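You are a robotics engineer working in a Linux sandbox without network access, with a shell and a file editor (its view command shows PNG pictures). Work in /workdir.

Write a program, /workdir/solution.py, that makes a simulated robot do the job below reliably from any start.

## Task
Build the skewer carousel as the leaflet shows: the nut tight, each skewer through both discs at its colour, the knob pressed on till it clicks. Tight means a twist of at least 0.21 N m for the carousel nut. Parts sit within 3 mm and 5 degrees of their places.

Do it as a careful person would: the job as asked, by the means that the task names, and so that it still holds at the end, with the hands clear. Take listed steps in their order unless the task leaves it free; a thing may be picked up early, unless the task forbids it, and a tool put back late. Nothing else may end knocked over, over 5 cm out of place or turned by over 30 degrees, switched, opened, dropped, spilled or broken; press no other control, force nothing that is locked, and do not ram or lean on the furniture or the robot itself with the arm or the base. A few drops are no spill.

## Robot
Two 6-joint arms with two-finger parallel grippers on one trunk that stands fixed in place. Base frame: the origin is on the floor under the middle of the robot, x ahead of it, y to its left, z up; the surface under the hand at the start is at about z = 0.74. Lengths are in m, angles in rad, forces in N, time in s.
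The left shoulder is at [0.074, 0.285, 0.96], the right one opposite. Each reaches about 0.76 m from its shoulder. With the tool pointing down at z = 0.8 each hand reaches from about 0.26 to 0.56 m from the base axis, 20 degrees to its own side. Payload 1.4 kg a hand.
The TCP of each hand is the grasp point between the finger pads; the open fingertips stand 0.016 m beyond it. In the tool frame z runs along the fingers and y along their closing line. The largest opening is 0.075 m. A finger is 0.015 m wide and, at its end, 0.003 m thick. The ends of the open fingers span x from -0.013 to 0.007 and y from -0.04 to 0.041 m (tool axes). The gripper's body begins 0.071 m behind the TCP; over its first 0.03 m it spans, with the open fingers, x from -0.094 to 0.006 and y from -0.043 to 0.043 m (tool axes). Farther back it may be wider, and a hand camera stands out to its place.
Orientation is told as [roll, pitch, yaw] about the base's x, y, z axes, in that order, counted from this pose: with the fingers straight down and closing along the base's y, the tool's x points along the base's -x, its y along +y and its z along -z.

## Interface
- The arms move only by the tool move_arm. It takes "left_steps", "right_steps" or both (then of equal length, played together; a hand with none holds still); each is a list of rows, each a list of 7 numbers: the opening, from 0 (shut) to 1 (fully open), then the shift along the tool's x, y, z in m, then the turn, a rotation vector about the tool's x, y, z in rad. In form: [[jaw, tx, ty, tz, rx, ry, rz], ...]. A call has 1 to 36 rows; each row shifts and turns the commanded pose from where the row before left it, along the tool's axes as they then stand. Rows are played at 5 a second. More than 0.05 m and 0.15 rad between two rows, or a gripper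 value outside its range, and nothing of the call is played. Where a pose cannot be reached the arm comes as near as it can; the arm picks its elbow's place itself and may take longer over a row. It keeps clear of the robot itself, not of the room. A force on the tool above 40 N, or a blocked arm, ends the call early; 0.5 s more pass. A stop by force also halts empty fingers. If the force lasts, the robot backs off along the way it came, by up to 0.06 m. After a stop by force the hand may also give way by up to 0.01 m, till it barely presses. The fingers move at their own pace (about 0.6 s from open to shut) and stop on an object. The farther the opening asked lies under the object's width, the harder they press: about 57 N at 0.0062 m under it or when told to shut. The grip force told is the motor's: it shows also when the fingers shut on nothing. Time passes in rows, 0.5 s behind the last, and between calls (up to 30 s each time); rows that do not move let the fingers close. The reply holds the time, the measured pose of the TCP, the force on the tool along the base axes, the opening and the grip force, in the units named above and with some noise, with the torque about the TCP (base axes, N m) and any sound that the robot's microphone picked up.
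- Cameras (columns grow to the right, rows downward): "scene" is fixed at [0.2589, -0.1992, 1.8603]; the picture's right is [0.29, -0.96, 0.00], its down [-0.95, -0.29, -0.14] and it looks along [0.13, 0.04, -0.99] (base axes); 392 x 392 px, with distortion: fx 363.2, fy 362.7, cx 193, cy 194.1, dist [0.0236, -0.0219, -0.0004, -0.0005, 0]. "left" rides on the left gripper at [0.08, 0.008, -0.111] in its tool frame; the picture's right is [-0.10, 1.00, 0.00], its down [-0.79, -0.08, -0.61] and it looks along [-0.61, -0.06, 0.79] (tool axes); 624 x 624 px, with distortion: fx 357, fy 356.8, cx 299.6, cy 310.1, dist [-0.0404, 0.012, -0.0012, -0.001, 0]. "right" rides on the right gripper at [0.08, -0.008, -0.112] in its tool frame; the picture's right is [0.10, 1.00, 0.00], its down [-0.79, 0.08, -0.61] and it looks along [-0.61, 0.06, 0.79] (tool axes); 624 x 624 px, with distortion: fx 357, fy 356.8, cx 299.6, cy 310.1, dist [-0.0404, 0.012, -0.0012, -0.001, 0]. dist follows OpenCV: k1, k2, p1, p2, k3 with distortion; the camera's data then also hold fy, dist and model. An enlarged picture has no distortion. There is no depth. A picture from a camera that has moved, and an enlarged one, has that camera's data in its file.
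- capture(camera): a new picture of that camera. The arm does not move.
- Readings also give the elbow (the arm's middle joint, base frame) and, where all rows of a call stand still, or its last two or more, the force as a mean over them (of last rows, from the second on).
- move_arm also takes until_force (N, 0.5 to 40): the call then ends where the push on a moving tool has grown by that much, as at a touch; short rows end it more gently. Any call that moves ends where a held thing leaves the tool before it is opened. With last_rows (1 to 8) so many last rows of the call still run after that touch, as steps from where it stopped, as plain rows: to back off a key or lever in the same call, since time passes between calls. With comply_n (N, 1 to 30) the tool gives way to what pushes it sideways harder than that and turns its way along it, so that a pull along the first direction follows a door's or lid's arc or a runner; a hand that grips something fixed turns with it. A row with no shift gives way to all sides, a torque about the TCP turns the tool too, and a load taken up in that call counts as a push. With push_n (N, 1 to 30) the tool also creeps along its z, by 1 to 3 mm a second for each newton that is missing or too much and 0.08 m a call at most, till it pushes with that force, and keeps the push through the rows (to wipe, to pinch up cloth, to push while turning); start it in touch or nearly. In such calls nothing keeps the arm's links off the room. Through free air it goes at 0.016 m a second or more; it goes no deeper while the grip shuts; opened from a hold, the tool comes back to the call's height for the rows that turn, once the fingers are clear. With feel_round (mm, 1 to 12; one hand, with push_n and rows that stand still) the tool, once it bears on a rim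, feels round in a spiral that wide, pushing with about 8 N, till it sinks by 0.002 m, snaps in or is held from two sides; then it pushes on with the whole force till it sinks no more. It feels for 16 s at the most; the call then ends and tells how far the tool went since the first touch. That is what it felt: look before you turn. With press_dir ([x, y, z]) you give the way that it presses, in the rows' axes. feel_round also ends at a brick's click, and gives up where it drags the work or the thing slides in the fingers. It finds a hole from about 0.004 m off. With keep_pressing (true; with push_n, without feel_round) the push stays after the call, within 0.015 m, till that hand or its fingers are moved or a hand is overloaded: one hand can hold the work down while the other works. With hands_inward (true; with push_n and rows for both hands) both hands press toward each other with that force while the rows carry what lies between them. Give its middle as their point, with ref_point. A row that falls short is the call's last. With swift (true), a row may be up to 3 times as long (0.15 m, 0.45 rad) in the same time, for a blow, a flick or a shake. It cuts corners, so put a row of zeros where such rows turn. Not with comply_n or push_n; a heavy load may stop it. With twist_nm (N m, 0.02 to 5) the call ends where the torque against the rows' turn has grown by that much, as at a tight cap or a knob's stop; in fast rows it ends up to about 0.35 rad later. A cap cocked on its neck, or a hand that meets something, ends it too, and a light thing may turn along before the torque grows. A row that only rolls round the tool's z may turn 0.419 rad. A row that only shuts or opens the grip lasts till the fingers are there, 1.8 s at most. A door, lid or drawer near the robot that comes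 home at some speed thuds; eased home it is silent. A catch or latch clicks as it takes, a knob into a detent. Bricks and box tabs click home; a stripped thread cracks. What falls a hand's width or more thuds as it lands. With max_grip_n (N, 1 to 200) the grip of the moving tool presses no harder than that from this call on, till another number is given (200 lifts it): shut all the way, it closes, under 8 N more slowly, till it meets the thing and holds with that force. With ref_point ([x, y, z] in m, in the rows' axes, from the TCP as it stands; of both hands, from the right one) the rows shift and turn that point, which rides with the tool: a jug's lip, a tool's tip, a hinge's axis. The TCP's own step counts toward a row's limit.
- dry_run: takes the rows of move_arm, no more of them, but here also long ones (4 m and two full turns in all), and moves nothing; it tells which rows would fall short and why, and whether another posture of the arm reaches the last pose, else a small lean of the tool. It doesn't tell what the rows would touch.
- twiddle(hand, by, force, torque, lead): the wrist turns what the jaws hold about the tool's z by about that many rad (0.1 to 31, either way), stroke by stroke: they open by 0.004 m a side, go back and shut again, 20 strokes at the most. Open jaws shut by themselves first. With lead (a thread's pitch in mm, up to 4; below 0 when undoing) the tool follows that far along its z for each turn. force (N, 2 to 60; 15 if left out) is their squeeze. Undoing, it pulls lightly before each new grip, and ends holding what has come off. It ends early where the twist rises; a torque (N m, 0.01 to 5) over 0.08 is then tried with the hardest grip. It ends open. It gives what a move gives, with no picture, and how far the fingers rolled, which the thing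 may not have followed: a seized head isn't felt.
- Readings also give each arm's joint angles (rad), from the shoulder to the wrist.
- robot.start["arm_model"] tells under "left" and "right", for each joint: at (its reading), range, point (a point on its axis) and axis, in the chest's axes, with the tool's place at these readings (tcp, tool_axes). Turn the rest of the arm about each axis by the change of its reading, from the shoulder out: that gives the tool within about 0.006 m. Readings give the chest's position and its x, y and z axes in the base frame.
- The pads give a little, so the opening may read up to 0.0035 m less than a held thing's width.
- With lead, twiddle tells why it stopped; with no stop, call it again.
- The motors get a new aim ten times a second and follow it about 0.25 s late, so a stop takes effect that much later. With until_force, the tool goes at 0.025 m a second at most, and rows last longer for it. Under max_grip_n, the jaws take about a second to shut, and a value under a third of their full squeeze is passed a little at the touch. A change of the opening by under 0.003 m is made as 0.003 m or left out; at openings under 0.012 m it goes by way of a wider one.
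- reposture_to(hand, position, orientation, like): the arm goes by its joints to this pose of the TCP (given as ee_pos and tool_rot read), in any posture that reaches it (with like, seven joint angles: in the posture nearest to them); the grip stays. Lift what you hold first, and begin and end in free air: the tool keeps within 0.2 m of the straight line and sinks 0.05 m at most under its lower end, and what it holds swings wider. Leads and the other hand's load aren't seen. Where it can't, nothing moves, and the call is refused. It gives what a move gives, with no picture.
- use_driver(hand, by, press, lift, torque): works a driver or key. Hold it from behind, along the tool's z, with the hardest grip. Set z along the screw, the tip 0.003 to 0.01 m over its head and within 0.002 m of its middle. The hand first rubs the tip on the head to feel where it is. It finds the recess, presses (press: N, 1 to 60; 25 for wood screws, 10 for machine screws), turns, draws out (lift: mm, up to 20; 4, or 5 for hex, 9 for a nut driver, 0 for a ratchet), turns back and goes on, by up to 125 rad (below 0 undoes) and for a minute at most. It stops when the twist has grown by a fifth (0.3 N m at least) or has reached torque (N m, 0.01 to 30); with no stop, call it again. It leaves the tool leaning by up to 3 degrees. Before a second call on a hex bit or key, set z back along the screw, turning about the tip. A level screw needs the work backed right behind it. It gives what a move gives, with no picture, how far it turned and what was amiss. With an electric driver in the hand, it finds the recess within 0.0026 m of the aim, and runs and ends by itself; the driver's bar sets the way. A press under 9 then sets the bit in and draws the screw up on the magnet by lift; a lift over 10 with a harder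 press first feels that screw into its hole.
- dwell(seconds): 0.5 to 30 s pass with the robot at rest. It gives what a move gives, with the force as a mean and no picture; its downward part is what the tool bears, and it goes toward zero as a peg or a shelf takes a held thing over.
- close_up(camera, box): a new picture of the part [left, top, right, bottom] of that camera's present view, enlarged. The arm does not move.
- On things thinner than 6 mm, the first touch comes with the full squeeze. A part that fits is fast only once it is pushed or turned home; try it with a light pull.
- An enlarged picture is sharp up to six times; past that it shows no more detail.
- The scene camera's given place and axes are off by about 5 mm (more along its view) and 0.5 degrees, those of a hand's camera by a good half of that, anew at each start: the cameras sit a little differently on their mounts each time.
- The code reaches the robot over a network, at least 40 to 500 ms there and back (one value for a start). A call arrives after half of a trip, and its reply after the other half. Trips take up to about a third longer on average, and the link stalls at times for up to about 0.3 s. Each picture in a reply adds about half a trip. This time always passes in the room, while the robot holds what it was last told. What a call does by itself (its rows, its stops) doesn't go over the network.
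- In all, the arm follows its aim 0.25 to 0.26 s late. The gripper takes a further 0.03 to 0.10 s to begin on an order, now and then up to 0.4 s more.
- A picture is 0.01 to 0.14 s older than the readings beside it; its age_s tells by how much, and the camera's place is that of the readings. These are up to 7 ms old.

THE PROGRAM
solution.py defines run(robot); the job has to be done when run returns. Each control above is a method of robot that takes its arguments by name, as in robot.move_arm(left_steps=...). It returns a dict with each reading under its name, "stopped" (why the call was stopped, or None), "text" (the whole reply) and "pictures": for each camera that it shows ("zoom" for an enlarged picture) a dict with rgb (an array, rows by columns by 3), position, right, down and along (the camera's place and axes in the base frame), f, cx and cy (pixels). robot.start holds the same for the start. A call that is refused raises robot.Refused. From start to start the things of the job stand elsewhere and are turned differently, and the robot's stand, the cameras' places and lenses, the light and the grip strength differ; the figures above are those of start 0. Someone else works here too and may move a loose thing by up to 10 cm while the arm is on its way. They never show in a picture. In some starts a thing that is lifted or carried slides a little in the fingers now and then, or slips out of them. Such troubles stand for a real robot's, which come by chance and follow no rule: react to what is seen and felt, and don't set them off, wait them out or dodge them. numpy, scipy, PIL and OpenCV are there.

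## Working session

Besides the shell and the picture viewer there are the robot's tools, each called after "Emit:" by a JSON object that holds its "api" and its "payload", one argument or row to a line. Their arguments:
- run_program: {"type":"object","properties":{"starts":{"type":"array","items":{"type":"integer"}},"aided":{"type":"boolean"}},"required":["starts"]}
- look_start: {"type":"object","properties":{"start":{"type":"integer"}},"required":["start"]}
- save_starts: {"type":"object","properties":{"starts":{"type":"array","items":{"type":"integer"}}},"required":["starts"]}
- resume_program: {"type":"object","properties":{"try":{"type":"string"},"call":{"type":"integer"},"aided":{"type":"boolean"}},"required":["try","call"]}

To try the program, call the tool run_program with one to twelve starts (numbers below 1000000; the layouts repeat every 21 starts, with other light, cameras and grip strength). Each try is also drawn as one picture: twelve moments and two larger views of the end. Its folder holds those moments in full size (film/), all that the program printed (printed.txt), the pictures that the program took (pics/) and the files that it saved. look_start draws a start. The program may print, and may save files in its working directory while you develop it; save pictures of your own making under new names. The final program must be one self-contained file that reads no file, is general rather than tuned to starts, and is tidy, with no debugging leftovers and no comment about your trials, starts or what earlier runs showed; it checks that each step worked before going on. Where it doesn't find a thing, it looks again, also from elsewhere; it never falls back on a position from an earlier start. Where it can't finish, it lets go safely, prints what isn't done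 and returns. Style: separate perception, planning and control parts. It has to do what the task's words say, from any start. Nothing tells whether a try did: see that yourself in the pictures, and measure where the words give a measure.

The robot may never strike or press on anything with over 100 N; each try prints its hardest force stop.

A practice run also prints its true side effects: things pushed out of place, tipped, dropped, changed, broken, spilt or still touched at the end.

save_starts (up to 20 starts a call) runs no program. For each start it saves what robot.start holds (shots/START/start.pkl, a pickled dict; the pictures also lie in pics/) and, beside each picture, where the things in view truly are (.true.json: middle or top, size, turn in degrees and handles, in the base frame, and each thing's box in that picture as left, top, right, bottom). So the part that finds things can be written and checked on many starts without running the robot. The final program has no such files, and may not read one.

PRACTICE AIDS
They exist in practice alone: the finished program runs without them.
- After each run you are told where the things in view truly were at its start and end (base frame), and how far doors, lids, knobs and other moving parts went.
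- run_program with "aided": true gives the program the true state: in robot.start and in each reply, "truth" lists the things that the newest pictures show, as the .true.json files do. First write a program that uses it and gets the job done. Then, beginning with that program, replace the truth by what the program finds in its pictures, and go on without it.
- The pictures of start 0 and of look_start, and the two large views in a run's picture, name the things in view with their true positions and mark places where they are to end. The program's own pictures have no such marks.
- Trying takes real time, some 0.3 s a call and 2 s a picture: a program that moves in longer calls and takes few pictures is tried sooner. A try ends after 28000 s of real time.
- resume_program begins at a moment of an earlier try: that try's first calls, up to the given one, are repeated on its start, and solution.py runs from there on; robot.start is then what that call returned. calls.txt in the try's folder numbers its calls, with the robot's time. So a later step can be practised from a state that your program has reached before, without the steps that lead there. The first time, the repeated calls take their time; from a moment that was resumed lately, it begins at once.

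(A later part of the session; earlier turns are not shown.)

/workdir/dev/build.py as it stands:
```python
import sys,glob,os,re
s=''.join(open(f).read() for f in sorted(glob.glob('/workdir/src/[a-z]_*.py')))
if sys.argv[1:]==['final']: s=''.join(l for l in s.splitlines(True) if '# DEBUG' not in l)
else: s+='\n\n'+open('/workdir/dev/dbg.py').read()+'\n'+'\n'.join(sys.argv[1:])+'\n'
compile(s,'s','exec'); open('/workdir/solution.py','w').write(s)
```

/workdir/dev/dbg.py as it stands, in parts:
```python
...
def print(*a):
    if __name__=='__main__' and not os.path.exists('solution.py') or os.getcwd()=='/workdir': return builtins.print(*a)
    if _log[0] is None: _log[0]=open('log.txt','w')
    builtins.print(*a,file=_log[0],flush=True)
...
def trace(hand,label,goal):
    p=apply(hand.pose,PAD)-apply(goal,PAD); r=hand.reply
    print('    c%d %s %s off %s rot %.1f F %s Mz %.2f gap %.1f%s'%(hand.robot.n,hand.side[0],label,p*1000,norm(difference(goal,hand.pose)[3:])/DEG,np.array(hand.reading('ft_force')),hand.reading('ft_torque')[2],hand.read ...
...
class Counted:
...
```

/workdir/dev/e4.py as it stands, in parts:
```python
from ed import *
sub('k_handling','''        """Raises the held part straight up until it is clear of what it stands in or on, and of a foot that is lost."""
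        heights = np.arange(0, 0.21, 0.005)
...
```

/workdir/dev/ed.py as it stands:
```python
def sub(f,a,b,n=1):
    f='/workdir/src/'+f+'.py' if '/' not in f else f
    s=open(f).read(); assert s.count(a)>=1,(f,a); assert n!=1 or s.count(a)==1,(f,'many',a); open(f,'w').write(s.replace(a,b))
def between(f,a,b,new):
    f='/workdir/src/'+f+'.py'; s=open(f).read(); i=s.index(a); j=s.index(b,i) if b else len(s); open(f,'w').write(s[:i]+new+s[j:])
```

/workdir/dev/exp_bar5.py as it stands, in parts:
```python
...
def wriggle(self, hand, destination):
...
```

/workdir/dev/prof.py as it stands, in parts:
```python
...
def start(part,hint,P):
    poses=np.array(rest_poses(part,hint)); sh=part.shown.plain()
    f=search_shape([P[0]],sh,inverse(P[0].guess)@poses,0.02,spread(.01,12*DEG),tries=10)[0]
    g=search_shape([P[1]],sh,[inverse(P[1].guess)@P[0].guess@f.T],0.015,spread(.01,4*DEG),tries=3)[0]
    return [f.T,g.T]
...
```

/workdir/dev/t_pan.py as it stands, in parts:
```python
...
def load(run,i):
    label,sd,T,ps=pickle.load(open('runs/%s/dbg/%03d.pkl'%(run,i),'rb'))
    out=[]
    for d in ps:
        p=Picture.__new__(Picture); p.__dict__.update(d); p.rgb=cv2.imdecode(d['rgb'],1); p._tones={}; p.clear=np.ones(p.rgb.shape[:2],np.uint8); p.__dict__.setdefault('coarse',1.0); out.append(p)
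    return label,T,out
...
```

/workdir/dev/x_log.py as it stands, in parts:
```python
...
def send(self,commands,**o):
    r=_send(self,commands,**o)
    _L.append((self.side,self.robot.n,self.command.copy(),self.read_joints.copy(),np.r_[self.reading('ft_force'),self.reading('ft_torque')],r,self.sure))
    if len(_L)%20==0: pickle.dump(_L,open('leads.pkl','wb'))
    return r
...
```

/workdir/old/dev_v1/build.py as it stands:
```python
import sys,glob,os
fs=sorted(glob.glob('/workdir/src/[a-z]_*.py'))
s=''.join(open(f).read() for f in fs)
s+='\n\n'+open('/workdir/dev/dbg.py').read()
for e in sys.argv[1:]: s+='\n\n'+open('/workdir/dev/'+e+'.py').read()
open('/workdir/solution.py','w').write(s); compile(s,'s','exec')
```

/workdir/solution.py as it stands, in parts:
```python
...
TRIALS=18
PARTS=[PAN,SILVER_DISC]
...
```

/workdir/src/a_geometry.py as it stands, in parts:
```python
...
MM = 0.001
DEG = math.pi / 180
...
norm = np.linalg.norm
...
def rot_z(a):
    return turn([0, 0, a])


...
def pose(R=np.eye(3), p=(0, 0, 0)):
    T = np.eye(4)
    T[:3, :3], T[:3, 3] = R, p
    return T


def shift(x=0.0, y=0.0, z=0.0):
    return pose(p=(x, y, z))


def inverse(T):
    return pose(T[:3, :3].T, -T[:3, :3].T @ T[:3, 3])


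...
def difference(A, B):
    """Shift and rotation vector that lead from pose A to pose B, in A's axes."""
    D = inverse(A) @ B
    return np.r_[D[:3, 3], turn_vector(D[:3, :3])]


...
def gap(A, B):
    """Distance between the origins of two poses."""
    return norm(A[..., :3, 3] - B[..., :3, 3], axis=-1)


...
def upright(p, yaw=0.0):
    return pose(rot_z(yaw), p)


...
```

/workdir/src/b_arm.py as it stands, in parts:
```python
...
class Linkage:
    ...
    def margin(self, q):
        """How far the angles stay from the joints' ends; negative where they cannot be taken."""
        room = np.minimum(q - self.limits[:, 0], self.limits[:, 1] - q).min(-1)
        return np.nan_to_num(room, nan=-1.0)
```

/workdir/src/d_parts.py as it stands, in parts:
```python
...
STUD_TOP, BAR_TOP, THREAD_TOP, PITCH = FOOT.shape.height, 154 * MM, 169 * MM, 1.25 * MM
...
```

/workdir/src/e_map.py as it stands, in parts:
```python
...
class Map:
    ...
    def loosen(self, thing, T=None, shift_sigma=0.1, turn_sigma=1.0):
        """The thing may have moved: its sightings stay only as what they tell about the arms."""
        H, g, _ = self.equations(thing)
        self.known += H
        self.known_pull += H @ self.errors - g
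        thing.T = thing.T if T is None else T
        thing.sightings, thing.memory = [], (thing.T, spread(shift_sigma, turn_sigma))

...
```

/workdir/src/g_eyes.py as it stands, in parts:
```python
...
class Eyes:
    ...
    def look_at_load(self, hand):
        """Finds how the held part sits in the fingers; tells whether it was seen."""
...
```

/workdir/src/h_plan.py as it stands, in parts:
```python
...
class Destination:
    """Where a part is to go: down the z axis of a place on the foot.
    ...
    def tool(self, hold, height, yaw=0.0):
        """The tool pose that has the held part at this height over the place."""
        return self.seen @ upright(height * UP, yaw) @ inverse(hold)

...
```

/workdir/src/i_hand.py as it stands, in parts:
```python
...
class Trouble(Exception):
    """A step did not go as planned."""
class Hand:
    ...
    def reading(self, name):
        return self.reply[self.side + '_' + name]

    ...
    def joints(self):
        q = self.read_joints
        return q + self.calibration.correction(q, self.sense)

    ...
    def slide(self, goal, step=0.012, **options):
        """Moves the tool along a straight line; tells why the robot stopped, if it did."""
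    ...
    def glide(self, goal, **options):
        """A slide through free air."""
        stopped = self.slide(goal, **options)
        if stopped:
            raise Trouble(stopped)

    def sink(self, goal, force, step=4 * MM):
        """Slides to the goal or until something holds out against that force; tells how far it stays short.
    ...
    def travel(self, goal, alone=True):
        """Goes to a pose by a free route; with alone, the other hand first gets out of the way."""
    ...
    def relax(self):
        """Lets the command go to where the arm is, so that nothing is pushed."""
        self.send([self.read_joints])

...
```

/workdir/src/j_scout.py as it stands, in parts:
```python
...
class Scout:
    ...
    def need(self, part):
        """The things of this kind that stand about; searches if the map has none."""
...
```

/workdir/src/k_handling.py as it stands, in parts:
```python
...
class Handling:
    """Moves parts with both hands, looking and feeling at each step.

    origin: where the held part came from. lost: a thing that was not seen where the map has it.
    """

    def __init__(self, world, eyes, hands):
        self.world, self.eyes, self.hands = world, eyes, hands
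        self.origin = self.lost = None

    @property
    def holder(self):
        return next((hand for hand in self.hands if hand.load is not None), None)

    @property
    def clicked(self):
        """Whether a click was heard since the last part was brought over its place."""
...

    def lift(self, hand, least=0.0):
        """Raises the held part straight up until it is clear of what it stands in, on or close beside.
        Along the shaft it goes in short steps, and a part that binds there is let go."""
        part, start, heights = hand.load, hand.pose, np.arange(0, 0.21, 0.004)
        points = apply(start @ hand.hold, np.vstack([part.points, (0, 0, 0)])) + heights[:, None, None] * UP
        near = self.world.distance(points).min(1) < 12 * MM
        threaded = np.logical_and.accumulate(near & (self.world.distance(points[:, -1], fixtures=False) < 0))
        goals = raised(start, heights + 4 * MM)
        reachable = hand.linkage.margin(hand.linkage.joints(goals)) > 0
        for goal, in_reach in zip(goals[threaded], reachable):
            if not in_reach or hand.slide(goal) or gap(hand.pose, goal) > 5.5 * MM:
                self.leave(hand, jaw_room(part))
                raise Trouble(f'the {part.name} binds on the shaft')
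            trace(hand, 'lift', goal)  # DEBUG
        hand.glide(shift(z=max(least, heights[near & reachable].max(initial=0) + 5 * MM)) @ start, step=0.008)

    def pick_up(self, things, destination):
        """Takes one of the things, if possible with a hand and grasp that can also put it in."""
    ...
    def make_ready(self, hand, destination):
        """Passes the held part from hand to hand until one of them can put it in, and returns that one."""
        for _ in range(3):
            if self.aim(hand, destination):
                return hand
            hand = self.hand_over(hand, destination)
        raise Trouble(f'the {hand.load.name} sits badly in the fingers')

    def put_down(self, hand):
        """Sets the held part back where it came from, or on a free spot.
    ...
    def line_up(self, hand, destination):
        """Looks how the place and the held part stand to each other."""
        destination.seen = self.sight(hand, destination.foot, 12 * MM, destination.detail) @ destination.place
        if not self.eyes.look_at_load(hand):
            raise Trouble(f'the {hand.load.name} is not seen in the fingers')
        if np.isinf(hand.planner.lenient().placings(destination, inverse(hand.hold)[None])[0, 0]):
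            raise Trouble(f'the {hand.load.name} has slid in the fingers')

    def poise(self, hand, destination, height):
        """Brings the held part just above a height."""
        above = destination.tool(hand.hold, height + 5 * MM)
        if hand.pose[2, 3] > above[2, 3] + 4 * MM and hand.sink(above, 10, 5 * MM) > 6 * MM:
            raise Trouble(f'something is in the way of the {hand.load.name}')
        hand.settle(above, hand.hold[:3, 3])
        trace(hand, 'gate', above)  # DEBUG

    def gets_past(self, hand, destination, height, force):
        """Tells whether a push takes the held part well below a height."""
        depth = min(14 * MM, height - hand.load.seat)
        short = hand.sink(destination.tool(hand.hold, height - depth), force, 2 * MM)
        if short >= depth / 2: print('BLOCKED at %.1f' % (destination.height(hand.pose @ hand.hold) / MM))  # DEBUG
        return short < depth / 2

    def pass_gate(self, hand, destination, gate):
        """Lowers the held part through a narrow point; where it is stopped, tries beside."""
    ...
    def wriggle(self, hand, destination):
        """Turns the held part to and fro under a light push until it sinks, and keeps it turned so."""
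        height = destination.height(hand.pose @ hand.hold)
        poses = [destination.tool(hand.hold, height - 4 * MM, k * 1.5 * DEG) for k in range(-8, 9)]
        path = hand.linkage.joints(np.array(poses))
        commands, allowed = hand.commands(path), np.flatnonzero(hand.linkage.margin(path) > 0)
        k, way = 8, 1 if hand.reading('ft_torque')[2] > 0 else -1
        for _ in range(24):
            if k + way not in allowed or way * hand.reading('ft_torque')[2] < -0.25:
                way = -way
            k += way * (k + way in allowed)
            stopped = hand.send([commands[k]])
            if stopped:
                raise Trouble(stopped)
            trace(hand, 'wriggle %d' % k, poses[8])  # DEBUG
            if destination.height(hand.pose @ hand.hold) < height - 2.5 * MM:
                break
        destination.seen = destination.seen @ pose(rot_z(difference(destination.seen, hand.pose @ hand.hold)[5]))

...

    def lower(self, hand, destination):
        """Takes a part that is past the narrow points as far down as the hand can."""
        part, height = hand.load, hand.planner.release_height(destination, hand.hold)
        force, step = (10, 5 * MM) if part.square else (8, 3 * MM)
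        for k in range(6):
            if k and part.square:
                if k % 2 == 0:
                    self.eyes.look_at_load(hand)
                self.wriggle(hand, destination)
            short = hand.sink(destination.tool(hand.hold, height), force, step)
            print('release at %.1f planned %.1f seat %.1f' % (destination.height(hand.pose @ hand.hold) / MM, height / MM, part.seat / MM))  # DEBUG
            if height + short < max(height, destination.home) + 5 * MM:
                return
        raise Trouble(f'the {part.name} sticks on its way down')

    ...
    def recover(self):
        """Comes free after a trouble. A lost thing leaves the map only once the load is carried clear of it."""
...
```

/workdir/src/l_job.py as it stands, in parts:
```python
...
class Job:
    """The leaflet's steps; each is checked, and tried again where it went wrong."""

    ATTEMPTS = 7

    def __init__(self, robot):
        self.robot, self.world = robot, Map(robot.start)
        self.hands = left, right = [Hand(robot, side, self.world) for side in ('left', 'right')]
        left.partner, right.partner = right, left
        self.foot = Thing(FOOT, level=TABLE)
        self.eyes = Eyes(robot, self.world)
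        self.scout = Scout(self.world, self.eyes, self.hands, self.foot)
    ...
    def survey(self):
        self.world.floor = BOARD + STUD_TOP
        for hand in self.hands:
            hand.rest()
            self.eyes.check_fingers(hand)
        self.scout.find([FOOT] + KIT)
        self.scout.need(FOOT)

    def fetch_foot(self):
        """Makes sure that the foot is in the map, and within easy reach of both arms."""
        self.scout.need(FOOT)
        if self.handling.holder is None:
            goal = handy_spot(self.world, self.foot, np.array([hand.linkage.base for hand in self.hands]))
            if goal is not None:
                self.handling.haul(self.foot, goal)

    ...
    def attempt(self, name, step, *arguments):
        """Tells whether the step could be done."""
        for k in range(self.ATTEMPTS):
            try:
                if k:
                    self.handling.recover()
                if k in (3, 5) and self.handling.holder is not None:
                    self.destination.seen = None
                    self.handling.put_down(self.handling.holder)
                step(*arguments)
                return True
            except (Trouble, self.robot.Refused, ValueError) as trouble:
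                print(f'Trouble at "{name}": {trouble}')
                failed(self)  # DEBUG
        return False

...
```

```bash
cd /workdir/dev; python3 - <<'E'
from ed import *
sub('k_handling','''    origin: where the held part came from. lost: a thing that was not seen where the map has it.
    """
''','''    origin: where the held part came from. lost: a thing that was not seen where the map has it.
    The soft arm pushes aslant, which wedges a part on the bar; NOD, added to the command, makes up for that.
    """

    NOD = np.array([0, 0, 0, 0.05, 0, 0])
''')
sub('k_handling','''    def lift(self, hand, least=0.0):
''','''    def comes_up(self, hand, goal):
        """Pulls the held part a short step up the shaft; tells whether it came."""
        stopped, command = hand.slide(goal), hand.command
        if not stopped and goal[2, 3] - hand.pose[2, 3] > 2.5 * MM:
            stopped = hand.send([command - self.NOD / 2])
            if not stopped and goal[2, 3] - hand.pose[2, 3] > 2 * MM:
                stopped = hand.send([command - self.NOD])
            trace(hand, 'lift nod', goal)  # DEBUG
            stopped = stopped or hand.send([command])
        return not stopped and gap(hand.pose, goal) < 5.5 * MM

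    def lift(self, hand, least=0.0):
''')
sub('k_handling','''            if not in_reach or hand.slide(goal) or gap(hand.pose, goal) > 5.5 * MM:
''','''            if not (in_reach and self.comes_up(hand, goal)):
''')
between('k_handling','''        poses = [destination.tool(hand.hold, height - 4 * MM, k * 1.5 * DEG)''','''    def lower(self''','''        poses = [destination.tool(hand.hold, height - 3 * MM, k * 1.5 * DEG) for k in range(-8, 9)]
        path = hand.linkage.joints(np.array(poses))
        commands, allowed = hand.commands(path), np.flatnonzero(hand.linkage.margin(path) > 0)
        k, way = 8, 1 if hand.reading('ft_torque')[2] > 0 else -1
        for _ in range(24):
            if k + way not in allowed or way * hand.reading('ft_torque')[2] < -0.25:
                way = -way
            k += way * (k + way in allowed)
            stopped = hand.send([commands[k] + self.NOD])
            if stopped:
                raise Trouble(stopped)
            trace(hand, 'wriggle %d' % k, poses[8])  # DEBUG
            if destination.height(hand.pose @ hand.hold) < height - 2.5 * MM:
                break
        hand.send([commands[k]])
        destination.seen = destination.seen @ pose(rot_z(difference(destination.seen, hand.pose @ hand.hold)[5]))

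    def works_down(self, hand, destination, force):
        """Tells whether the held part gets over the bar's tapered end. That end draws a part to the middle,
        so one that is stopped is wriggled right where it is, for as long as that gets it lower."""
        last = np.inf
        while not self.gets_past(hand, destination, BAR_TOP, force):
            hand.relax()
            self.eyes.look_at_load(hand)
            x, y, height = difference(destination.seen, hand.pose @ hand.hold)[:3]
            if height > last - 0.8 * MM:
                return False
            destination.seen, last = destination.seen @ shift(x, y), height
            self.wriggle(hand, destination)
        return True

    def pass_bar_top(self, hand, destination):
        """Lowers the held part from the stud onto the square bar. Where that fails, it tries again
        with a firmer push, and with the part turned if it has stayed high on the bar's corners."""
        for force, turn_by in ((8, 0), (12, 22), (12, -44), (12, 0)):
            self.poise(hand, destination, BAR_TOP)
            if self.works_down(hand, destination, force):
                return
            high = destination.height(hand.pose @ hand.hold) > BAR_TOP + 1.5 * MM
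            hand.sink(destination.tool(hand.hold, BAR_TOP + 8 * MM), 8)
            destination.seen = destination.seen @ pose(rot_z(high * turn_by * DEG))
        raise Trouble(f'the {hand.load.name} does not go on the bar')

''')
sub('l_job','ATTEMPTS = 7','ATTEMPTS = 9')
sub('l_job','k in (3, 5)','k in (3, 6)')
E
cd ..; diff -r src src_bak_070; cat src/d_parts.py; cat src/h_plan.py
```

```text
diff -r src/k_handling.py src_bak_070/k_handling.py
11d10
<     The soft arm pushes aslant, which wedges a part on the bar; NOD, added to the command, makes up for that.
14,15d12
<     NOD = np.array([0, 0, 0, 0.05, 0, 0])
< 
58,68d54
<     def comes_up(self, hand, goal):
<         """Pulls the held part a short step up the shaft; tells whether it came."""
<         stopped, command = hand.slide(goal), hand.command
<         if not stopped and goal[2, 3] - hand.pose[2, 3] > 2.5 * MM:
<             stopped = hand.send([command - self.NOD / 2])
<             if not stopped and goal[2, 3] - hand.pose[2, 3] > 2 * MM:
<                 stopped = hand.send([command - self.NOD])
<             trace(hand, 'lift nod', goal)  # DEBUG
<             stopped = stopped or hand.send([command])
<         return not stopped and gap(hand.pose, goal) < 5.5 * MM
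< 
79c65
<             if not (in_reach and self.comes_up(hand, goal)):
---
>             if not in_reach or hand.slide(goal) or gap(hand.pose, goal) > 5.5 * MM:
219c205
<         poses = [destination.tool(hand.hold, height - 3 * MM, k * 1.5 * DEG) for k in range(-8, 9)]
---
>         poses = [destination.tool(hand.hold, height - 4 * MM, k * 1.5 * DEG) for k in range(-8, 9)]
227c213
<             stopped = hand.send([commands[k] + self.NOD])
---
>             stopped = hand.send([commands[k]])
233d218
<         hand.send([commands[k]])
242d226
<             self.eyes.look_at_load(hand)
257a242
>             self.eyes.look_at_load(hand)
diff -r src/l_job.py src_bak_070/l_job.py
10c10
<     ATTEMPTS = 9
---
>     ATTEMPTS = 7
152c152
<                 if k in (3, 6) and self.handling.holder is not None:
---
>                 if k in (3, 5) and self.handling.holder is not None:


# ======================================================================================
# The things of the job (millimetres; origin under the middle, square holes along x and y)
# ======================================================================================

TABLE = 0.74
BOARD = TABLE + 8 * MM
HOLE_CIRCLE = 56 * MM
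QUARTER = math.pi / 2


class Part:
    """rings: (inner radius, outer radius, bottom, top) of what it is made of. band: radius, bottom and top
    of the wall that the fingers take. seat: its height on the foot. detail: bottom and top of a slender
    stretch that is worth a picture of its own. turns: the poses in which it looks and fits the same.
    shown: as much of its shape as can be counted on to show where it stands. point: its sharp end alone.
    stem: a second band, for holding it while the other hand takes the first."""

    def __init__(self, name, material, shape, rings, band, seat=0.0, detail=(), reversible=False):
        self.name, self.material, self.shape, self.seat = name, material, shape, seat * MM
        self.shown, self.point, self.stem = shape, None, None
        self.rings, self.band = np.array(rings) * MM, np.array(band) * MM
        self.square, self.flat = bool(shape.lines or shape.bar), shape.radius > 0.05
        self.middle = np.array([0, 0, shape.height / 2])
        self.points = np.vstack([ring(r, z, 4 + int(400 * r)) for inner, outer, low, high in self.rings
                                 for r in np.arange(outer, inner + 0.1 * outer, -0.025)
                                 for z in np.linspace(low, high, 2 + int((high - low) / 0.015))])
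        _, radius, bottom, top = max(self.rings, key=lambda row: row[1])
        self.core = UP * (bottom + top) / 2
        self.flesh = np.vstack([ring(0.6 * radius, bottom + share * (top - bottom), 8) for share in (0.25, 0.75)])
        self.detail = np.array([p for z in detail for p in ring(12 * MM, z * MM, 4)])
        flips = [np.eye(4)] + [pose(rot_x(math.pi), 2 * self.middle)] * reversible
        self.turns = np.array([pose(rot_z(a * DEG)) @ flip for flip in flips
                               for a in range(0, 360, 90 if self.square else 15)])

    @property
    def widths(self):
        """The openings at which the fingers can hold it."""
        return [2 * band[0] for band in (self.band, self.stem) if band is not None]

    def distance(self, points):
        """Distance of points, given in the part's frame, from its surface."""
        rho, z = np.hypot(points[..., 0], points[..., 1]), points[..., 2]
        return np.min([corner_distance(np.maximum(rho - outer, inner - rho if inner else -1),
                                       np.maximum(z - top, bottom - z))
                       for inner, outer, bottom, top in self.rings], 0)


def box(xs, ys, zs):
    return Block(list(itertools.product(xs, ys, zs)))


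def slab(length, width, height):
    return box((-length / 2, length / 2), (-width / 2, width / 2), (0, height))


def corner_distance(a, b):
    return np.hypot(np.maximum(a, 0), np.maximum(b, 0)) + np.minimum(np.maximum(a, b), 0)


def square(z, half=7.0):
    corners = [(half, half, z), (-half, half, z), (-half, -half, z), (half, -half, z)]
    return [(corners[i], corners[i - 1]) for i in range(4)]


def eight_holes(z, radius):
    return [(x, y, z, radius) for x, y, _ in ring(HOLE_CIRCLE / MM, 0, 8)]


def sleeve(name, material, radius, height, seat):
    shape = Shape([(0, 0, ''), (radius, 0, 'es'), (radius, height, 'e'), (0, height, '')],
                  square(height) + square(0))
    return Part(name, material, shape, [(0, radius, 0, height)], (radius, 0, height), seat, reversible=True)


def disc(name, material, spots, seat):
    shape = Shape([(0, 0, ''), (70, 0, 'e'), (70, 4, 'e'), (16, 4, 'es'), (16, 20, 'e'), (0, 20, '')],
                  square(20), spots)
    return Part(name, material, shape, [(0, 70, 0, 4), (0, 16, 0, 20)], (16, 4, 20), seat)


def skewer(colour):
    head = [(2, 99.6, ''), (6.6, 99.6, 'e'), (7.5, 100.5, 'cs'), (7.5, 120.2, 'c'), (5.7, 122, 'e'), (0, 122, '')]
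    part = Part(colour + ' skewer', colour, Shape([(0, 0, ''), (0.9, 0, 'es'), (2, 5.7, 's')] + head),
                [(0, 2, 0, 100), (0, 7.5, 100, 122)], (7.5, 100, 122), 32.4, detail=(-8, 16))
    part.stem = np.array([2, 48, 72]) * MM
    part.shown = Shape([(0, 0, ''), (2, 0, ''), (2, 75, 's')] + head)
    part.point = Shape([(0, 0, ''), (0.9, 0, 'es'), (2, 5.7, 's'), (2, 8, ''), (0, 8, '')], rough=0.17)
    return part


FOOT = Part('foot', 'black',
            Shape([(0, 0, ''), (94, 0, 'e'), (94, 8, 'e'), (90, 12, 'c'), (6.4, 12, ''), (6.4, 153.2, ''),
                   (3.8, 160, 's'), (3.8, 188.3, ''), (2.9, 189.8, 'e'), (0, 189.8, '')],
                  bar=[(6.75, 12), (6.75, 153.2), (4.1, 159.9)]),
            [(0, 94, 0, 12), (0, 8.5, 0, 158), (0, 4, 0, 190)], (6.75, 8, 153), detail=(135, 192))
PAN = Part('drip pan', 'steel',
           Shape([(0, 0, ''), (71, 0, 'es'), (79.5, 14, ''), (83, 14, 'e'), (83, 16, 'e'), (77.8, 16, 'e'),
                  (69, 3, 'e'), (16, 3, 'es'), (16, 20, 'e'), (0, 20, '')], square(20)),
           [(0, 72, 0, 3), (70, 83, 0, 16), (0, 16, 0, 20)], (16, 3, 20), 12)
SHORT_SPACER = sleeve('short spacer', 'black', 15, 16, 32)
SILVER_DISC = disc('silver disc', 'steel', eight_holes(4, 4.25), 48)
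LONG_SPACER = sleeve('long spacer', 'steel', 14, 60, 68)
BLACK_DISC = disc('black disc', 'black', eight_holes(4.4, 3.0) + eight_holes(4.4, 11.6), 128)
COLLAR = sleeve('brass collar', 'brass', 18, 14, 148)
NUT = Part('nut', 'brass',
           Shape([(0, 0, ''), (9, 0, 'es'), (9, 3, ''), (14.1, 4.4, 'c'), (14.9, 5.2, 'cs'), (14.9, 13.8, 'c'),
                  (14.1, 15, 'e'), (0, 15, '')], spots=[(0, 0, 15, 4.33), (0, 0, 0, 4.33)], rough=0.45),
           [(0, 9, 0, 4), (0, 15, 4, 15)], (15, 2, 15), 162)
KNOB = Part('knob', 'black',
            Shape([(0, 0, ''), (9.6, 0, 'es'), (9.6, 7.2, 'es'), (15.35, 10, 'cs'), (16, 11, 'cs'), (16, 21, 'cs'),
                   (14.5, 23.3, 'cs'), (11.7, 24, 'c'), (0, 24, '')], spots=[(0, 0, 0, 4.3)]),
            [(0, 9.6, 0, 10), (0, 16, 10, 24)], (16, 9, 23), 181)
SKEWERS = skewer('red'), skewer('green')
STACK = [PAN, SHORT_SPACER, SILVER_DISC, LONG_SPACER, BLACK_DISC, COLLAR]
LOOK_ALIKES = [(SHORT_SPACER, KNOB), (COLLAR, NUT)]
KIT = [PAN, SILVER_DISC, BLACK_DISC, *4 * SKEWERS, LONG_SPACER, SHORT_SPACER, KNOB, COLLAR, NUT]
STUD_TOP, BAR_TOP, THREAD_TOP, PITCH = FOOT.shape.height, 154 * MM, 169 * MM, 1.25 * MM
UPPER_HOLES, LOWER_HOLES = BLACK_DISC.seat + 4.4 * MM, SILVER_DISC.seat + 4 * MM
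RACK_WIDTH, RACK_HEIGHT, RACK_END = 44 * MM, 42 * MM, 32 * MM


# ======================================================================================
# The hand's own shape (millimetres, tool frame)
# ======================================================================================

FULL_OPENING = 0.075
PAD, FINGERTIPS = np.array([(2, 0, 11), (3, 0, 16)]) * MM
FINGER_SECTIONS = np.array([(16, -7, 2.3), (-11.5, -25.2, 7.1), (-40, -44, 19), (-62, -58, 24)])
FINGER_EDGE = 6.5
GRIPPER_BODY = box((-0.096, 0.008), (-0.045, 0.045), (-0.058, -0.101))
WRIST_AND_CAMERA = [box((-0.08, -0.008), (-0.036, 0.036), (-0.1, -0.2)),
                    box((-0.01, 0.106), (-0.026, 0.026), (-0.103, -0.14))]


def finger_shape(opening):
    """The edges of the fingers that the hand's camera sees."""
    g, x, lines = opening / 2 / MM, FINGER_EDGE, []
    for s in (1, -1):
        outer = [(x, s * (g + t), z) for z, _, t in FINGER_SECTIONS[:3]]
        inner = [(x, s * g, 16)] + [(back, s * g, z) for z, back, _ in FINGER_SECTIONS[:3:2]]
        lines += [(inner[0], outer[0]), *zip(outer, outer[1:]), *zip(inner, inner[1:])]
    shape = Shape([(0, 0, ''), (0.01, 0, '')], lines)
    shape.radius = 0.02
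    return shape


def hand_blocks(opening):
    """The fingers and the gripper's body as solids."""
    g = opening / 2 / MM
    fingers = [[(x, s * y, z + 0.5) for z, back, t in FINGER_SECTIONS for x in (FINGER_EDGE + 0.5, back - 1)
                for y in (g - 0.2, g + t + 0.5)] for s in (1, -1)]
    return [Block(np.array(corners) * MM) for corners in fingers] + [GRIPPER_BODY]


def arm_solids(linkage, q, opening):
    """Hand and forearm as (solid, pose)."""
    T, joints, _ = linkage.frames(q)
    corners = np.array(list(itertools.product((-0.035, 0.035), repeat=3)))
    links = [Block(np.vstack([a + corners, b + corners]) - T[:3, 3]) for a, b in zip(joints[2:4], joints[3:5])]
    hand = [(block, T) for block in hand_blocks(opening) + WRIST_AND_CAMERA]
    return hand + [(link, pose(p=T[:3, 3])) for link in links]


def hand_balls(opening):
    """Centres and radii of balls that fill the hand; those of the fingertips come first."""
    g, balls = opening / 2 / MM, []
    for z in (14.9, 10, 5, 0, -6, -13, -21, -30, -40, -52, -62):
        back, t = (np.interp(-z, -FINGER_SECTIONS[:, 0], FINGER_SECTIONS[:, i]) for i in (1, 2))
        r = min(t / 2, 7)
        for x in np.linspace(FINGER_EDGE - r, back + r, 2 + int((FINGER_EDGE - back) / (4 + 1.2 * r))):
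            balls += [(x, s * y, z, r) for s in (1, -1) for y in {g + r, g + t - r}]
    balls += [(x, y, z, 8) for x in np.linspace(-87, -1, 7) for y in np.linspace(-36, 36, 6) for z in (-78, -96)]
    balls += [(-44, 0, z, 33) for z in (-115, -140)] + [(x, 0, -123, 12) for x in range(0, 80, 14)]
    balls += [(88, y, -121, 18) for y in (-8, 8)]
    balls = np.array(balls) * MM
    return balls[:, :3], balls[:, 3]


# ======================================================================================
# Planning: room for the hand, viewpoints, grasps and routes
# ======================================================================================

HOVER = 60 * MM
RETREAT = shift(z=-45 * MM)


def jaw_room(part):
    """The opening with which the fingers pass a part."""
    return 2 * part.band[0] + 14 * MM


def grasps(part, by_stem=False):
    """Tool poses, in the part's frame, that have its axis across the pads; and what each shallow one costs."""
    _, bottom, top = part.stem if by_stem else part.band
    poses, costs = [], []
    for lean in np.arange(-60 if part.flat else -175, 61 if part.flat else 181, 5) * DEG:
        sine, cosine = math.sin(lean), math.cos(lean)
        drop = 5 * MM * abs(cosine) + max(4.5 * MM * sine, -9 * MM * sine)
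        for rise in (0, 2.5 * MM, 5 * MM):
            depth = min(top - bottom - 2.2 * MM - drop, 12 * MM) - rise
            if depth > 0.5 * MM:
                T = tool_pose((top - depth if cosine > -0.01 else bottom + depth) * UP, 0, lean) @ pose(p=-PAD)
                poses += [pose(rot_z(yaw * DEG)) @ T for yaw in range(0, 360, 10)]
                costs += [rise / (3 * MM)] * 36
    return np.array(poses), np.array(costs)


def raised(poses, lifts):
    """Each pose at each of these heights above itself, along a new axis."""
    return np.array([shift(z=lift) for lift in lifts]) @ np.asarray(poses)[..., None, :, :]


def backed(poses, lifts):
    """The same, but square to the closing line, so that the open fingers stay beside what is between them."""
    closing = np.asarray(poses)[..., :3, 1]
    run = raised(poses, np.zeros(len(lifts)))
    run[..., :3, 3] += unit(UP - closing * closing[..., 2:])[..., None, :] * np.array(lifts)[:, None]
    return run


def hand_points(poses, opening):
    """Points that fill the hand at these poses, and the room that each of them needs."""
    centres, radii = hand_balls(opening)
    need = radii + np.interp(-centres[:, 2], [-0.01, 0.02, 0.07], [1 * MM, 3 * MM, 6 * MM])
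    return centres @ np.swapaxes(poses[..., :3, :3], -1, -2) + poses[..., None, :3, 3], need


def cheapest(bounds, exact, batch=40):
    """Index and cost of the cheapest choice, or None; exact(indices) is asked only where the bounds leave hope."""
    order = np.argsort(bounds)[:np.isfinite(bounds).sum()]
    choice, least = None, np.inf
    for first in range(0, len(order), batch):
        indices = order[first:first + batch]
        if bounds[indices[0]] > least - 0.5:
            break
        costs = exact(indices)
        if costs.min() < least:
            choice, least = indices[costs.argmin()], costs.min()
    return choice, least


class Gate:
    """A height at which a part has to find a hole or the stud, and the step in which to feel for the way."""

    OFFSETS = np.array([(0, 0), (0, 0), (1, 0), (-1, 0), (0, 1), (0, -1), (1, 1), (-1, 1), (-1, -1), (1, -1),
                        (2, 0), (-2, 0)])

    def __init__(self, height, step):
        self.height, self.step = height, step

    def correction(self, hold, offset):
        """The error of the hold that one of the offsets stands for. A long part swings about the pads."""
        closing, pad = hold[1, :3], apply(inverse(hold), PAD)
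        aside = self.step * offset @ [np.cross(closing, UP), closing]
        return pose(p=aside) if norm(pad) < 0.07 else pose(turn_onto(-pad, aside - pad), pad) @ pose(p=-pad)


class Destination:
    """Where a part is to go: down the z axis of a place on the foot.

    home: how low it goes there. deep: how low the hand has to bring it at the least. lean: how the fingers
    had best lean there. seen: the place as the carrying hand last saw it; None until the part is brought
< truncated lines 310-405 >
... solids too."""
        other = copy.copy(self)
        other.solids = solids
        return other

    def lenient(self):
        """This planner without its reserves, for a plan that is already under way."""
        other = copy.copy(self)
        other.least_margin, other.least_room, other.stand_front = 0.01, -1.5 * MM, 0.16
        return other

    def from_robot(self, X):
        """Distance of points from the robot's stand, its mast and the bases of both arms."""
        stand = corner_distance(X[..., 0] - self.stand_front, X[..., 2] - 0.865)
        base = np.hypot(X[..., 0] - self.linkage.base[0], np.abs(X[..., 1]) - abs(self.linkage.base[1]))
        return np.min([stand, norm(X[..., :2], axis=-1) - 0.1, corner_distance(base - 0.065, X[..., 2] - 1.0)], 0)

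    def room(self, q, opening, load=None):
        """For each set of joint angles, the room that hand, forearm and load have beyond what they need."""
        T, joints, _ = self.linkage.frames(q)
        X, need = hand_points(T, opening)
        if load is not None:
            X = np.concatenate([X, load @ np.swapaxes(T[:, :3, :3], 1, 2) + T[:, None, :3, 3]], 1)
            need = np.r_[need, np.zeros(len(load))]
        room = (self.from_robot(X) - need).min(1)
        arm = np.array([[0, 0, 1], [0, 1, 0], [0.2, 0.8, 0], [0.4, 0.6, 0], [0.7, 0.3, 0]]) @ joints[:, 2:5]
        X, need = np.concatenate([X, arm], 1), np.r_[need, np.full(5, 0.05)]
        room = np.minimum(room, (X[..., 2] - self.world.floor - need).min(1))
        for body, P in self.world.bodies() + self.solids:
            near = (gap(T, P) < 0.42) & (room > -0.02)
            if near.any():
                room[near] = np.minimum(room[near], (body.distance(apply(inverse(P), X[near])) - need).min(1))
        return room - self.least_room

    def strain(self, runs):
        """Cost of how near each run of poses takes the joints to their ends; infinite beyond them."""
        q = self.linkage.joints(runs)
        margin = self.linkage.margin(q).min(-1)
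        cost = np.maximum(0, 1 - margin / 0.35) ** 2 * 2 + 0.25 * (q[..., 0, 4:] ** 2).sum(-1)
        return np.where(margin > self.least_margin, cost, np.inf)

    def crowding(self, runs, opening):
        """Cost of how near each run of poses takes the hand to things; infinite where it would touch."""
        cost = np.zeros(len(runs))
        for q in np.swapaxes(self.linkage.joints(runs), 0, 1):
            live = np.isfinite(cost)
            if live.any():
                room = self.room(q[live], opening)
                cost[live] += np.where(room > 0, np.maximum(0, 1 - room / (5 * MM)), np.inf) / runs.shape[1]
        return 2 * cost

    def costs(self, runs, opening):
        cost = self.strain(runs)
        live = np.isfinite(cost)
        cost[live] += self.crowding(runs[live], opening)
        return cost

    def best(self, cost, runs, opening):
        """Index of the cheapest run, and its cost; None where there is none."""
        cost = cost + self.strain(runs)
        return cheapest(cost, lambda k: cost[k] + self.crowding(runs[k], opening))

    def rest(self):
        return self.linkage.tool([self.outward * 1.35, -0.15, 1.75, 1.45, 0, 0])

    def outlooks(self, attempt):
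        """Poses from which the camera sees the arm's half of the work area; others at each attempt."""
        aside = (0, -0.25, 0.2)[attempt % 3]
        return [tool_pose(self.linkage.base * [1, 1, 0] + rot_z(self.outward * (swing + aside)) @ [far, 0, high],
                          self.outward * (0.6 * swing - aside), lean * DEG)
                for swing, far, high, lean in ((0.3, 0.25, 1.03, 5), (0.2, 0.34, 1.08, 25),
                                               (-0.5, 0.36, 1.08, 25), (-0.6, 0.3, 1.03, 5))]

    def viewpoint(self, target, bearing, opening, distance=0.21):
        """A pose from which the camera sees a point, turned by about bearing from the arm's own direction."""
        grid = np.array(list(itertools.product(bearing + np.arange(-2, 3) * 15 * DEG, np.arange(5, 40, 10) * DEG,
                                               np.array([14, 22]) * DEG, distance + np.arange(8) * 0.03)))
        poses, costs = [], []
        for yaw, lean, aside, far in grid:
            T = tool_pose((0, 0, 0), heading(target - self.linkage.base) + yaw, lean)
            T[:3, 3] = target - apply(T @ self.calibration.lens, far * np.array([0, -math.sin(aside), math.cos(aside)]))
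            poses.append(T)
            costs.append(abs(yaw - bearing) / (12 * DEG) + abs(lean - 20 * DEG) / (25 * DEG) + far / 0.05)
        poses = np.array(poses)
        eyes = (poses @ self.calibration.lens)[:, :3, 3]
        sights = target + (eyes - target)[:, None] * np.linspace(0.3, 1, 25)[:, None]
        blocked = self.world.distance(sights).min(1) < 8 * MM
        choice, cost = self.best(np.array(costs) + 4 * blocked, raised(poses, (0, -self.TRAVEL_ROOM)), opening)
        return (None if choice is None else poses[choice]), cost

    def placings(self, destination, tools, exact=True):
        """Costs of putting a part in its place, for each grasp and each turn of the part."""
        runs = destination.runs(tools)
        return destination.costs(runs) + (self.costs(runs, jaw_room(destination.part)) if exact else self.strain(runs))

    def onward(self, destination, tools, exact):
        """For each grasp, the least cost of going on to the destination, if there is one."""
        return 0.0 if destination is None else self.placings(destination, tools, exact).min(1)

    def pick(self, thing, destination=None):
        """The best grasp by which a thing can be taken and then put in its place, and its cost.
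        A thing that the map has a little inside of what it rests on is taken to be higher."""
        points = apply(thing.T, thing.part.points)
        sunk = -min((points[:, 2] - TABLE).min(), self.world.distance(points, skip=thing).min())
        tools, cost = grasps(thing.part)
        racked = thing.part in SKEWERS and tilt_of(thing.T) < 0.2
        runs = backed(shift(z=0 if racked else np.clip(sunk, 0, 8 * MM)) @ thing.T @ tools, (0, 0.012, 0.025, HOVER))
        cost = cost + self.strain(runs) + 8 * runs[:, 0, 2, 1] ** 2
        for T in self.misses:
            cost += 2 * (gap(runs[:, 0], T) < 0.03) * (np.abs(runs[:, 0, :3, 1] @ T[:3, 1]) > math.cos(25 * DEG))
        tools, runs, cost = (array[np.isfinite(cost)] for array in (tools, runs, cost))

        def total(indices):
            costs = cost[indices] + self.crowding(runs[indices], jaw_room(thing.part))
            live = np.isfinite(costs)
            costs[live] += self.onward(destination, tools[indices[live]], True)
            return costs

        choice, least = cheapest(cost + self.onward(destination, tools, False), total, 16)
        return (None if choice is None else tools[choice]), least

    def release_height(self, destination, hold):
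        """How low the held part can be brought."""
        heights = np.r_[np.arange(destination.deep, destination.part.seat, -2 * MM), destination.part.seat]
        poses = raised(destination.tool(hold, 0), heights)
        free = np.isfinite(self.costs(np.stack([poses, poses @ RETREAT], 1), jaw_room(destination.part)))
        return heights[max(0, np.argmin(np.r_[free, False]) - 1)]

    def setting_down(self, part, hold, origin):
        """A tool pose that has the held part back where it came from, or else upright on a free spot."""
        spots = np.array([origin] + free_spots(self.world, part))
        turns = np.array([pose(rot_z(yaw * DEG)) for yaw in range(0, 360, 15)])
        tools = (spots[:, None] @ turns).reshape(-1, 4, 4) @ inverse(hold)
        cost = 5 + 20 * np.maximum(part.shape.radius + 0.06 - self.world.distance(spots[:, :3, 3], fixtures=False), 0)
        cost = np.repeat(np.r_[0, cost[1:]], len(turns))
        choice, _ = self.best(cost, backed(tools, (0, 0.02, HOVER)), jaw_room(part))
        return None if choice is None else tools[choice]

    def hauling(self, foot, goal, opening):
        """A grasp on the foot's shaft by which it can be slid to the goal, and its cost."""
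        grid = list(itertools.product(np.arange(0.09, 0.175, 0.01), range(4), np.arange(25, 61, 5) * DEG))
        tools = np.array([tool_pose(z * UP, k * QUARTER, lean) @ pose(p=-PAD * [1, 0, 0.3]) for z, k, lean in grid])
        runs = np.stack([tools, tools @ RETREAT], 1)
        cost = np.array(grid)[:, 0] / 0.02 + self.costs(goal @ runs, opening)
        choice, cost = self.best(cost, foot.T @ runs, opening)
        return (None if choice is None else tools[choice]), cost

    def sweep(self, nut):
        """The grasp from which a nut at this pose can be turned far clockwise; how far, and the cost."""
        tools, shallow = grasps(NUT)
        tools = tools[shallow == 0]
        runs = np.concatenate([raised(nut @ tools, (0, THREAD_TOP - NUT.seat)), (nut @ tools @ RETREAT)[:, None]], 1)
        lean = np.arctan2(-tools[:, 2, 0], -tools[:, 2, 2])
        cost = (self.costs(runs, jaw_room(NUT)) + np.abs(lean - 20 * DEG) / (15 * DEG)).reshape(-1, 36)
        steps = np.arange(17)
        means = np.cumsum([np.roll(cost, k, 1).ravel() for k in steps], 0) / (steps[:, None] + 1)
        totals = (means + 100 / np.maximum(steps[:, None], 1))[4:]
        count, choice = np.unravel_index(totals.argmin(), totals.shape)
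        return tools[choice], (count + 4) * 10 * DEG, totals.min()

    def pressing(self, top):
        """A tool pose, given from that of a thing's top, in which the shut fingertips bear on it; and its cost."""
        grid = np.array(list(itertools.product(np.arange(0, 360, 15), (0, 10, 20, 30)))) * DEG
        tools = np.array([tool_pose((0, 0, 0), yaw, lean) @ pose(p=-FINGERTIPS) for yaw, lean in grid])
        choice, cost = self.best(grid[:, 1] / (20 * DEG), raised(top @ tools, (7 * MM, 30 * MM)), 0.0)
        return (None if choice is None else tools[choice]), cost

    def meeting(self, giver, part, hold, destination):
        """How to take a part over from the other arm, given its planner: that arm's pose and this one's grasp.
        Without a destination the part is taken by its stem."""
        opening, back = jaw_room(part), np.array([shift(z=-d) for d in (0, 0.02, HOVER)])
        tools, cost = grasps(part, by_stem=destination is None)
        solids = [block for width in [opening] + part.widths for block in hand_blocks(width)] + WRIST_AND_CAMERA
        for batch in np.array_split(np.arange(len(tools)), 20):
            X, need = hand_points(hold @ tools[batch], opening)
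            room = np.min([(solid.distance(X) - need).min(1) for solid in solids], 0)
            cost[batch] += np.where(room > 0, 2 * np.maximum(0, 1 - room / (8 * MM)), np.inf)
        if destination is None:
            cost += 10 * tools[:, 2, 2] ** 2
        live = np.flatnonzero(np.isfinite(cost))
        order = live[np.argsort(cost[live] + self.onward(destination, tools[live], False))[:120]]
        tools, cost = tools[order], cost[order] + self.onward(destination, tools[order], True)
        offers = np.array([tool_pose(p, -giver.outward * yaw * DEG, lean * DEG) @ pose(rot_z(roll * DEG))
                           for p in itertools.product((0.3, 0.38), (-0.05, 0.05), (1.02, 1.09))
                           for yaw in range(0, 101, 20) for lean in range(30, 121, 15) for roll in range(-90, 91, 30)])
        effort = giver.strain(offers[:, None] @ back)
        offers, effort = offers[np.isfinite(effort)], effort[np.isfinite(effort)]
        runs = ((offers @ hold)[:, None] @ tools).reshape(-1, 1, 4, 4) @ back
        bounds = (effort[:, None] + cost).ravel() + self.strain(runs)

        def total(k):
            offer = offers[k[0] // len(tools)]
            arm = arm_solids(giver.linkage, giver.linkage.joints(offer), opening)
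            return (bounds[k] + self.beside(arm).crowding(runs[k], opening)
                    + giver.crowding((offer @ back)[None], opening))

        choice, _ = cheapest(np.where(bounds < bounds.min(initial=np.inf) + 4, bounds, np.inf), total, 1)
        return (None, None) if choice is None else (offers[choice // len(tools)], tools[choice % len(tools)])

    def leg(self, a, b, step=0.012):
        """Joint angles from a to b, so dense that no point of the hand moves by much more than step."""
        reach = np.array([0.55, 0.55, 0.4, 0.25, 0.2, 0.12])
        return np.linspace(a, b, 2 + int(norm((b - a) * reach) / step))

    def waypoints(self, start, goal):
        """Poses above and behind both ends of a route, and near the arm's base."""
        found, base = [], self.linkage.base * [1, 1, 0]
        for T in self.linkage.tool(np.array([start, goal])):
            out = unit((T[:3, 3] - base) * [1, 1, 0])
            found += [pose(p=up * UP - back * out) @ T for up, back in ((0.04, 0), (0.1, 0), (0.03, 0.07), (0.1, 0.1))]
            found.append(T @ shift(z=-0.06))
            lean = np.clip(tilt_of(T @ pose(FINGERS_DOWN)), 20 * DEG, 50 * DEG)
            found += [tool_pose(base + far * out + high * UP, heading(out), lean)
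                      for far, high in ((0.27, 0.93), (0.3, 1.02), (0.42, 1.0), (0.33, 1.1))]
        q = self.linkage.joints(np.array(found))
        return q[self.linkage.margin(q) > self.least_margin]

    def route(self, start, goal, opening, load=None):
        """Joint angles to pass on a free way from start to goal, with as much room as can be had; or None."""
        nodes = np.vstack([start, goal, self.waypoints(start, goal)])
        ways = (self.shortest_way(nodes, opening, load, share * self.TRAVEL_ROOM) for share in (1, 0.55, 0.2))
        return next((way for way in ways if way is not None), None)

    def shortest_way(self, nodes, opening, load, wish):
        """The nodes to pass from the first to the second; the room on the way grows from the ends to the wish."""
        room = np.minimum(self.room(nodes, opening, load) - 1 * MM, wish)
        lengths = 0.3 * norm(nodes[:, None] - nodes, axis=2) + 0.05
        cramped = np.r_[False, False, room[2:] < room[:2].max()]
        lengths[cramped], lengths[:, cramped] = 0, 0
        free = set()
        while True:
            before = dijkstra(lengths, indices=1, return_predecessors=True)[1]
            if before[0] < 0:
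                return None
            way = [0]
            while way[-1] != 1:
                way.append(before[way[-1]])
            for a, b in zip(way, way[1:]):
                if (a, b) not in free:
                    leg = self.leg(nodes[a], nodes[b])
                    rise = np.arange(len(leg)) * wish / 8
                    need = np.minimum(wish, np.minimum(room[a] + rise, room[b] + rise[::-1]))
                    if (self.room(leg, opening, load) < need).any():
                        lengths[a, b] = lengths[b, a] = 0
                        break
                    free.add((a, b))
            else:
                return nodes[way]
```

```bash
cd /workdir; cat > dev/exp_bar6.py <<'E'
def experiment(job):
    h=job.handling; job.survey(); job.fetch_foot(); rng=np.random.default_rng(int(job.foot.T[0,3]*1e6))
    for trial in range(TRIALS):
        a=rng.uniform(0,6.28); m=rng.uniform(1,3)*MM; e=(m*math.cos(a),m*math.sin(a),0); y=rng.choice([-1,1])*rng.uniform(3,8)*DEG
        part=PARTS[trial*len(PARTS)//TRIALS]
        d=Destination(part,job.foot); r='?'; n=job.robot.n; h1=None
        try:
            job.fetch_foot()
            if h.holder is not None and h.holder.load is not part: h.put_down(h.holder)
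            hand=h.holder
            if hand is None: hand=h.pick_up(job.scout.need(part),d); hand=h.make_ready(hand,d); h0=hand.hold
            hand.travel(d.foot.T @ shift(z=d.hover) @ inverse(hand.hold)); h.line_up(hand,d)
            h.pass_gate(hand,d,d.gates[0]); d.seen=d.seen@upright(e,y); h1=hand.hold; n=job.robot.n
            h.pass_bar_top(hand,d); r='ok %d'%(job.robot.n-n); n=job.robot.n
            d.deep=max(d.deep,0.13); hand.planner.release_height=lambda d,hold: d.deep
            h.lower(hand,d); r+=' lowered %d'%(job.robot.n-n)
        except Trouble as t:
            r+=' T:'+str(t)[:40]
            if h1 is None:
                print('RESULT',trial,r); h.recover(); continue
        job.world.loosen(job.foot,None,2*MM,1.5*DEG)
        h.eyes.look_at_load(hand); s1=norm(difference(h1,hand.hold)[3:])/DEG; h1=hand.hold; pulls=[]
        for k in range(4):
            hand.relax(); start=hand.pose; ok=True
            for z in np.arange(4*MM,BAR_TOP+12*MM-d.height(start@hand.hold),4*MM):
                if not h.comes_up(hand,shift(z=z)@start) or hand.reading('ft_force')[2]<-12: ok=False; break
            pulls.append('+' if ok else '-')
            if ok: break
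        h.eyes.look_at_load(hand)
        print('RESULT',trial,part.name,r,'swing %.1f'%s1,'| pulls',*pulls,'swing %.1f'%(norm(difference(h1,hand.hold)[3:])/DEG),'| e',np.array(e)*1000,'%.1f'%(y/DEG))
        if not ok: return
        hand.glide(d.tool(hand.hold,d.hover))
        if norm(difference(h0,hand.hold)[3:])>5*DEG: h.put_down(hand)
def run(robot):
    job=Job(Counted(robot))
    try: experiment(job)
    except Exception: print(traceback.format_exc())
E
python3 dev/build.py "$(cat dev/exp_bar6.py)" TRIALS=20 "PARTS=[PAN,SILVER_DISC,SHORT_SPACER,COLLAR]"
```

```text
(no output)
```

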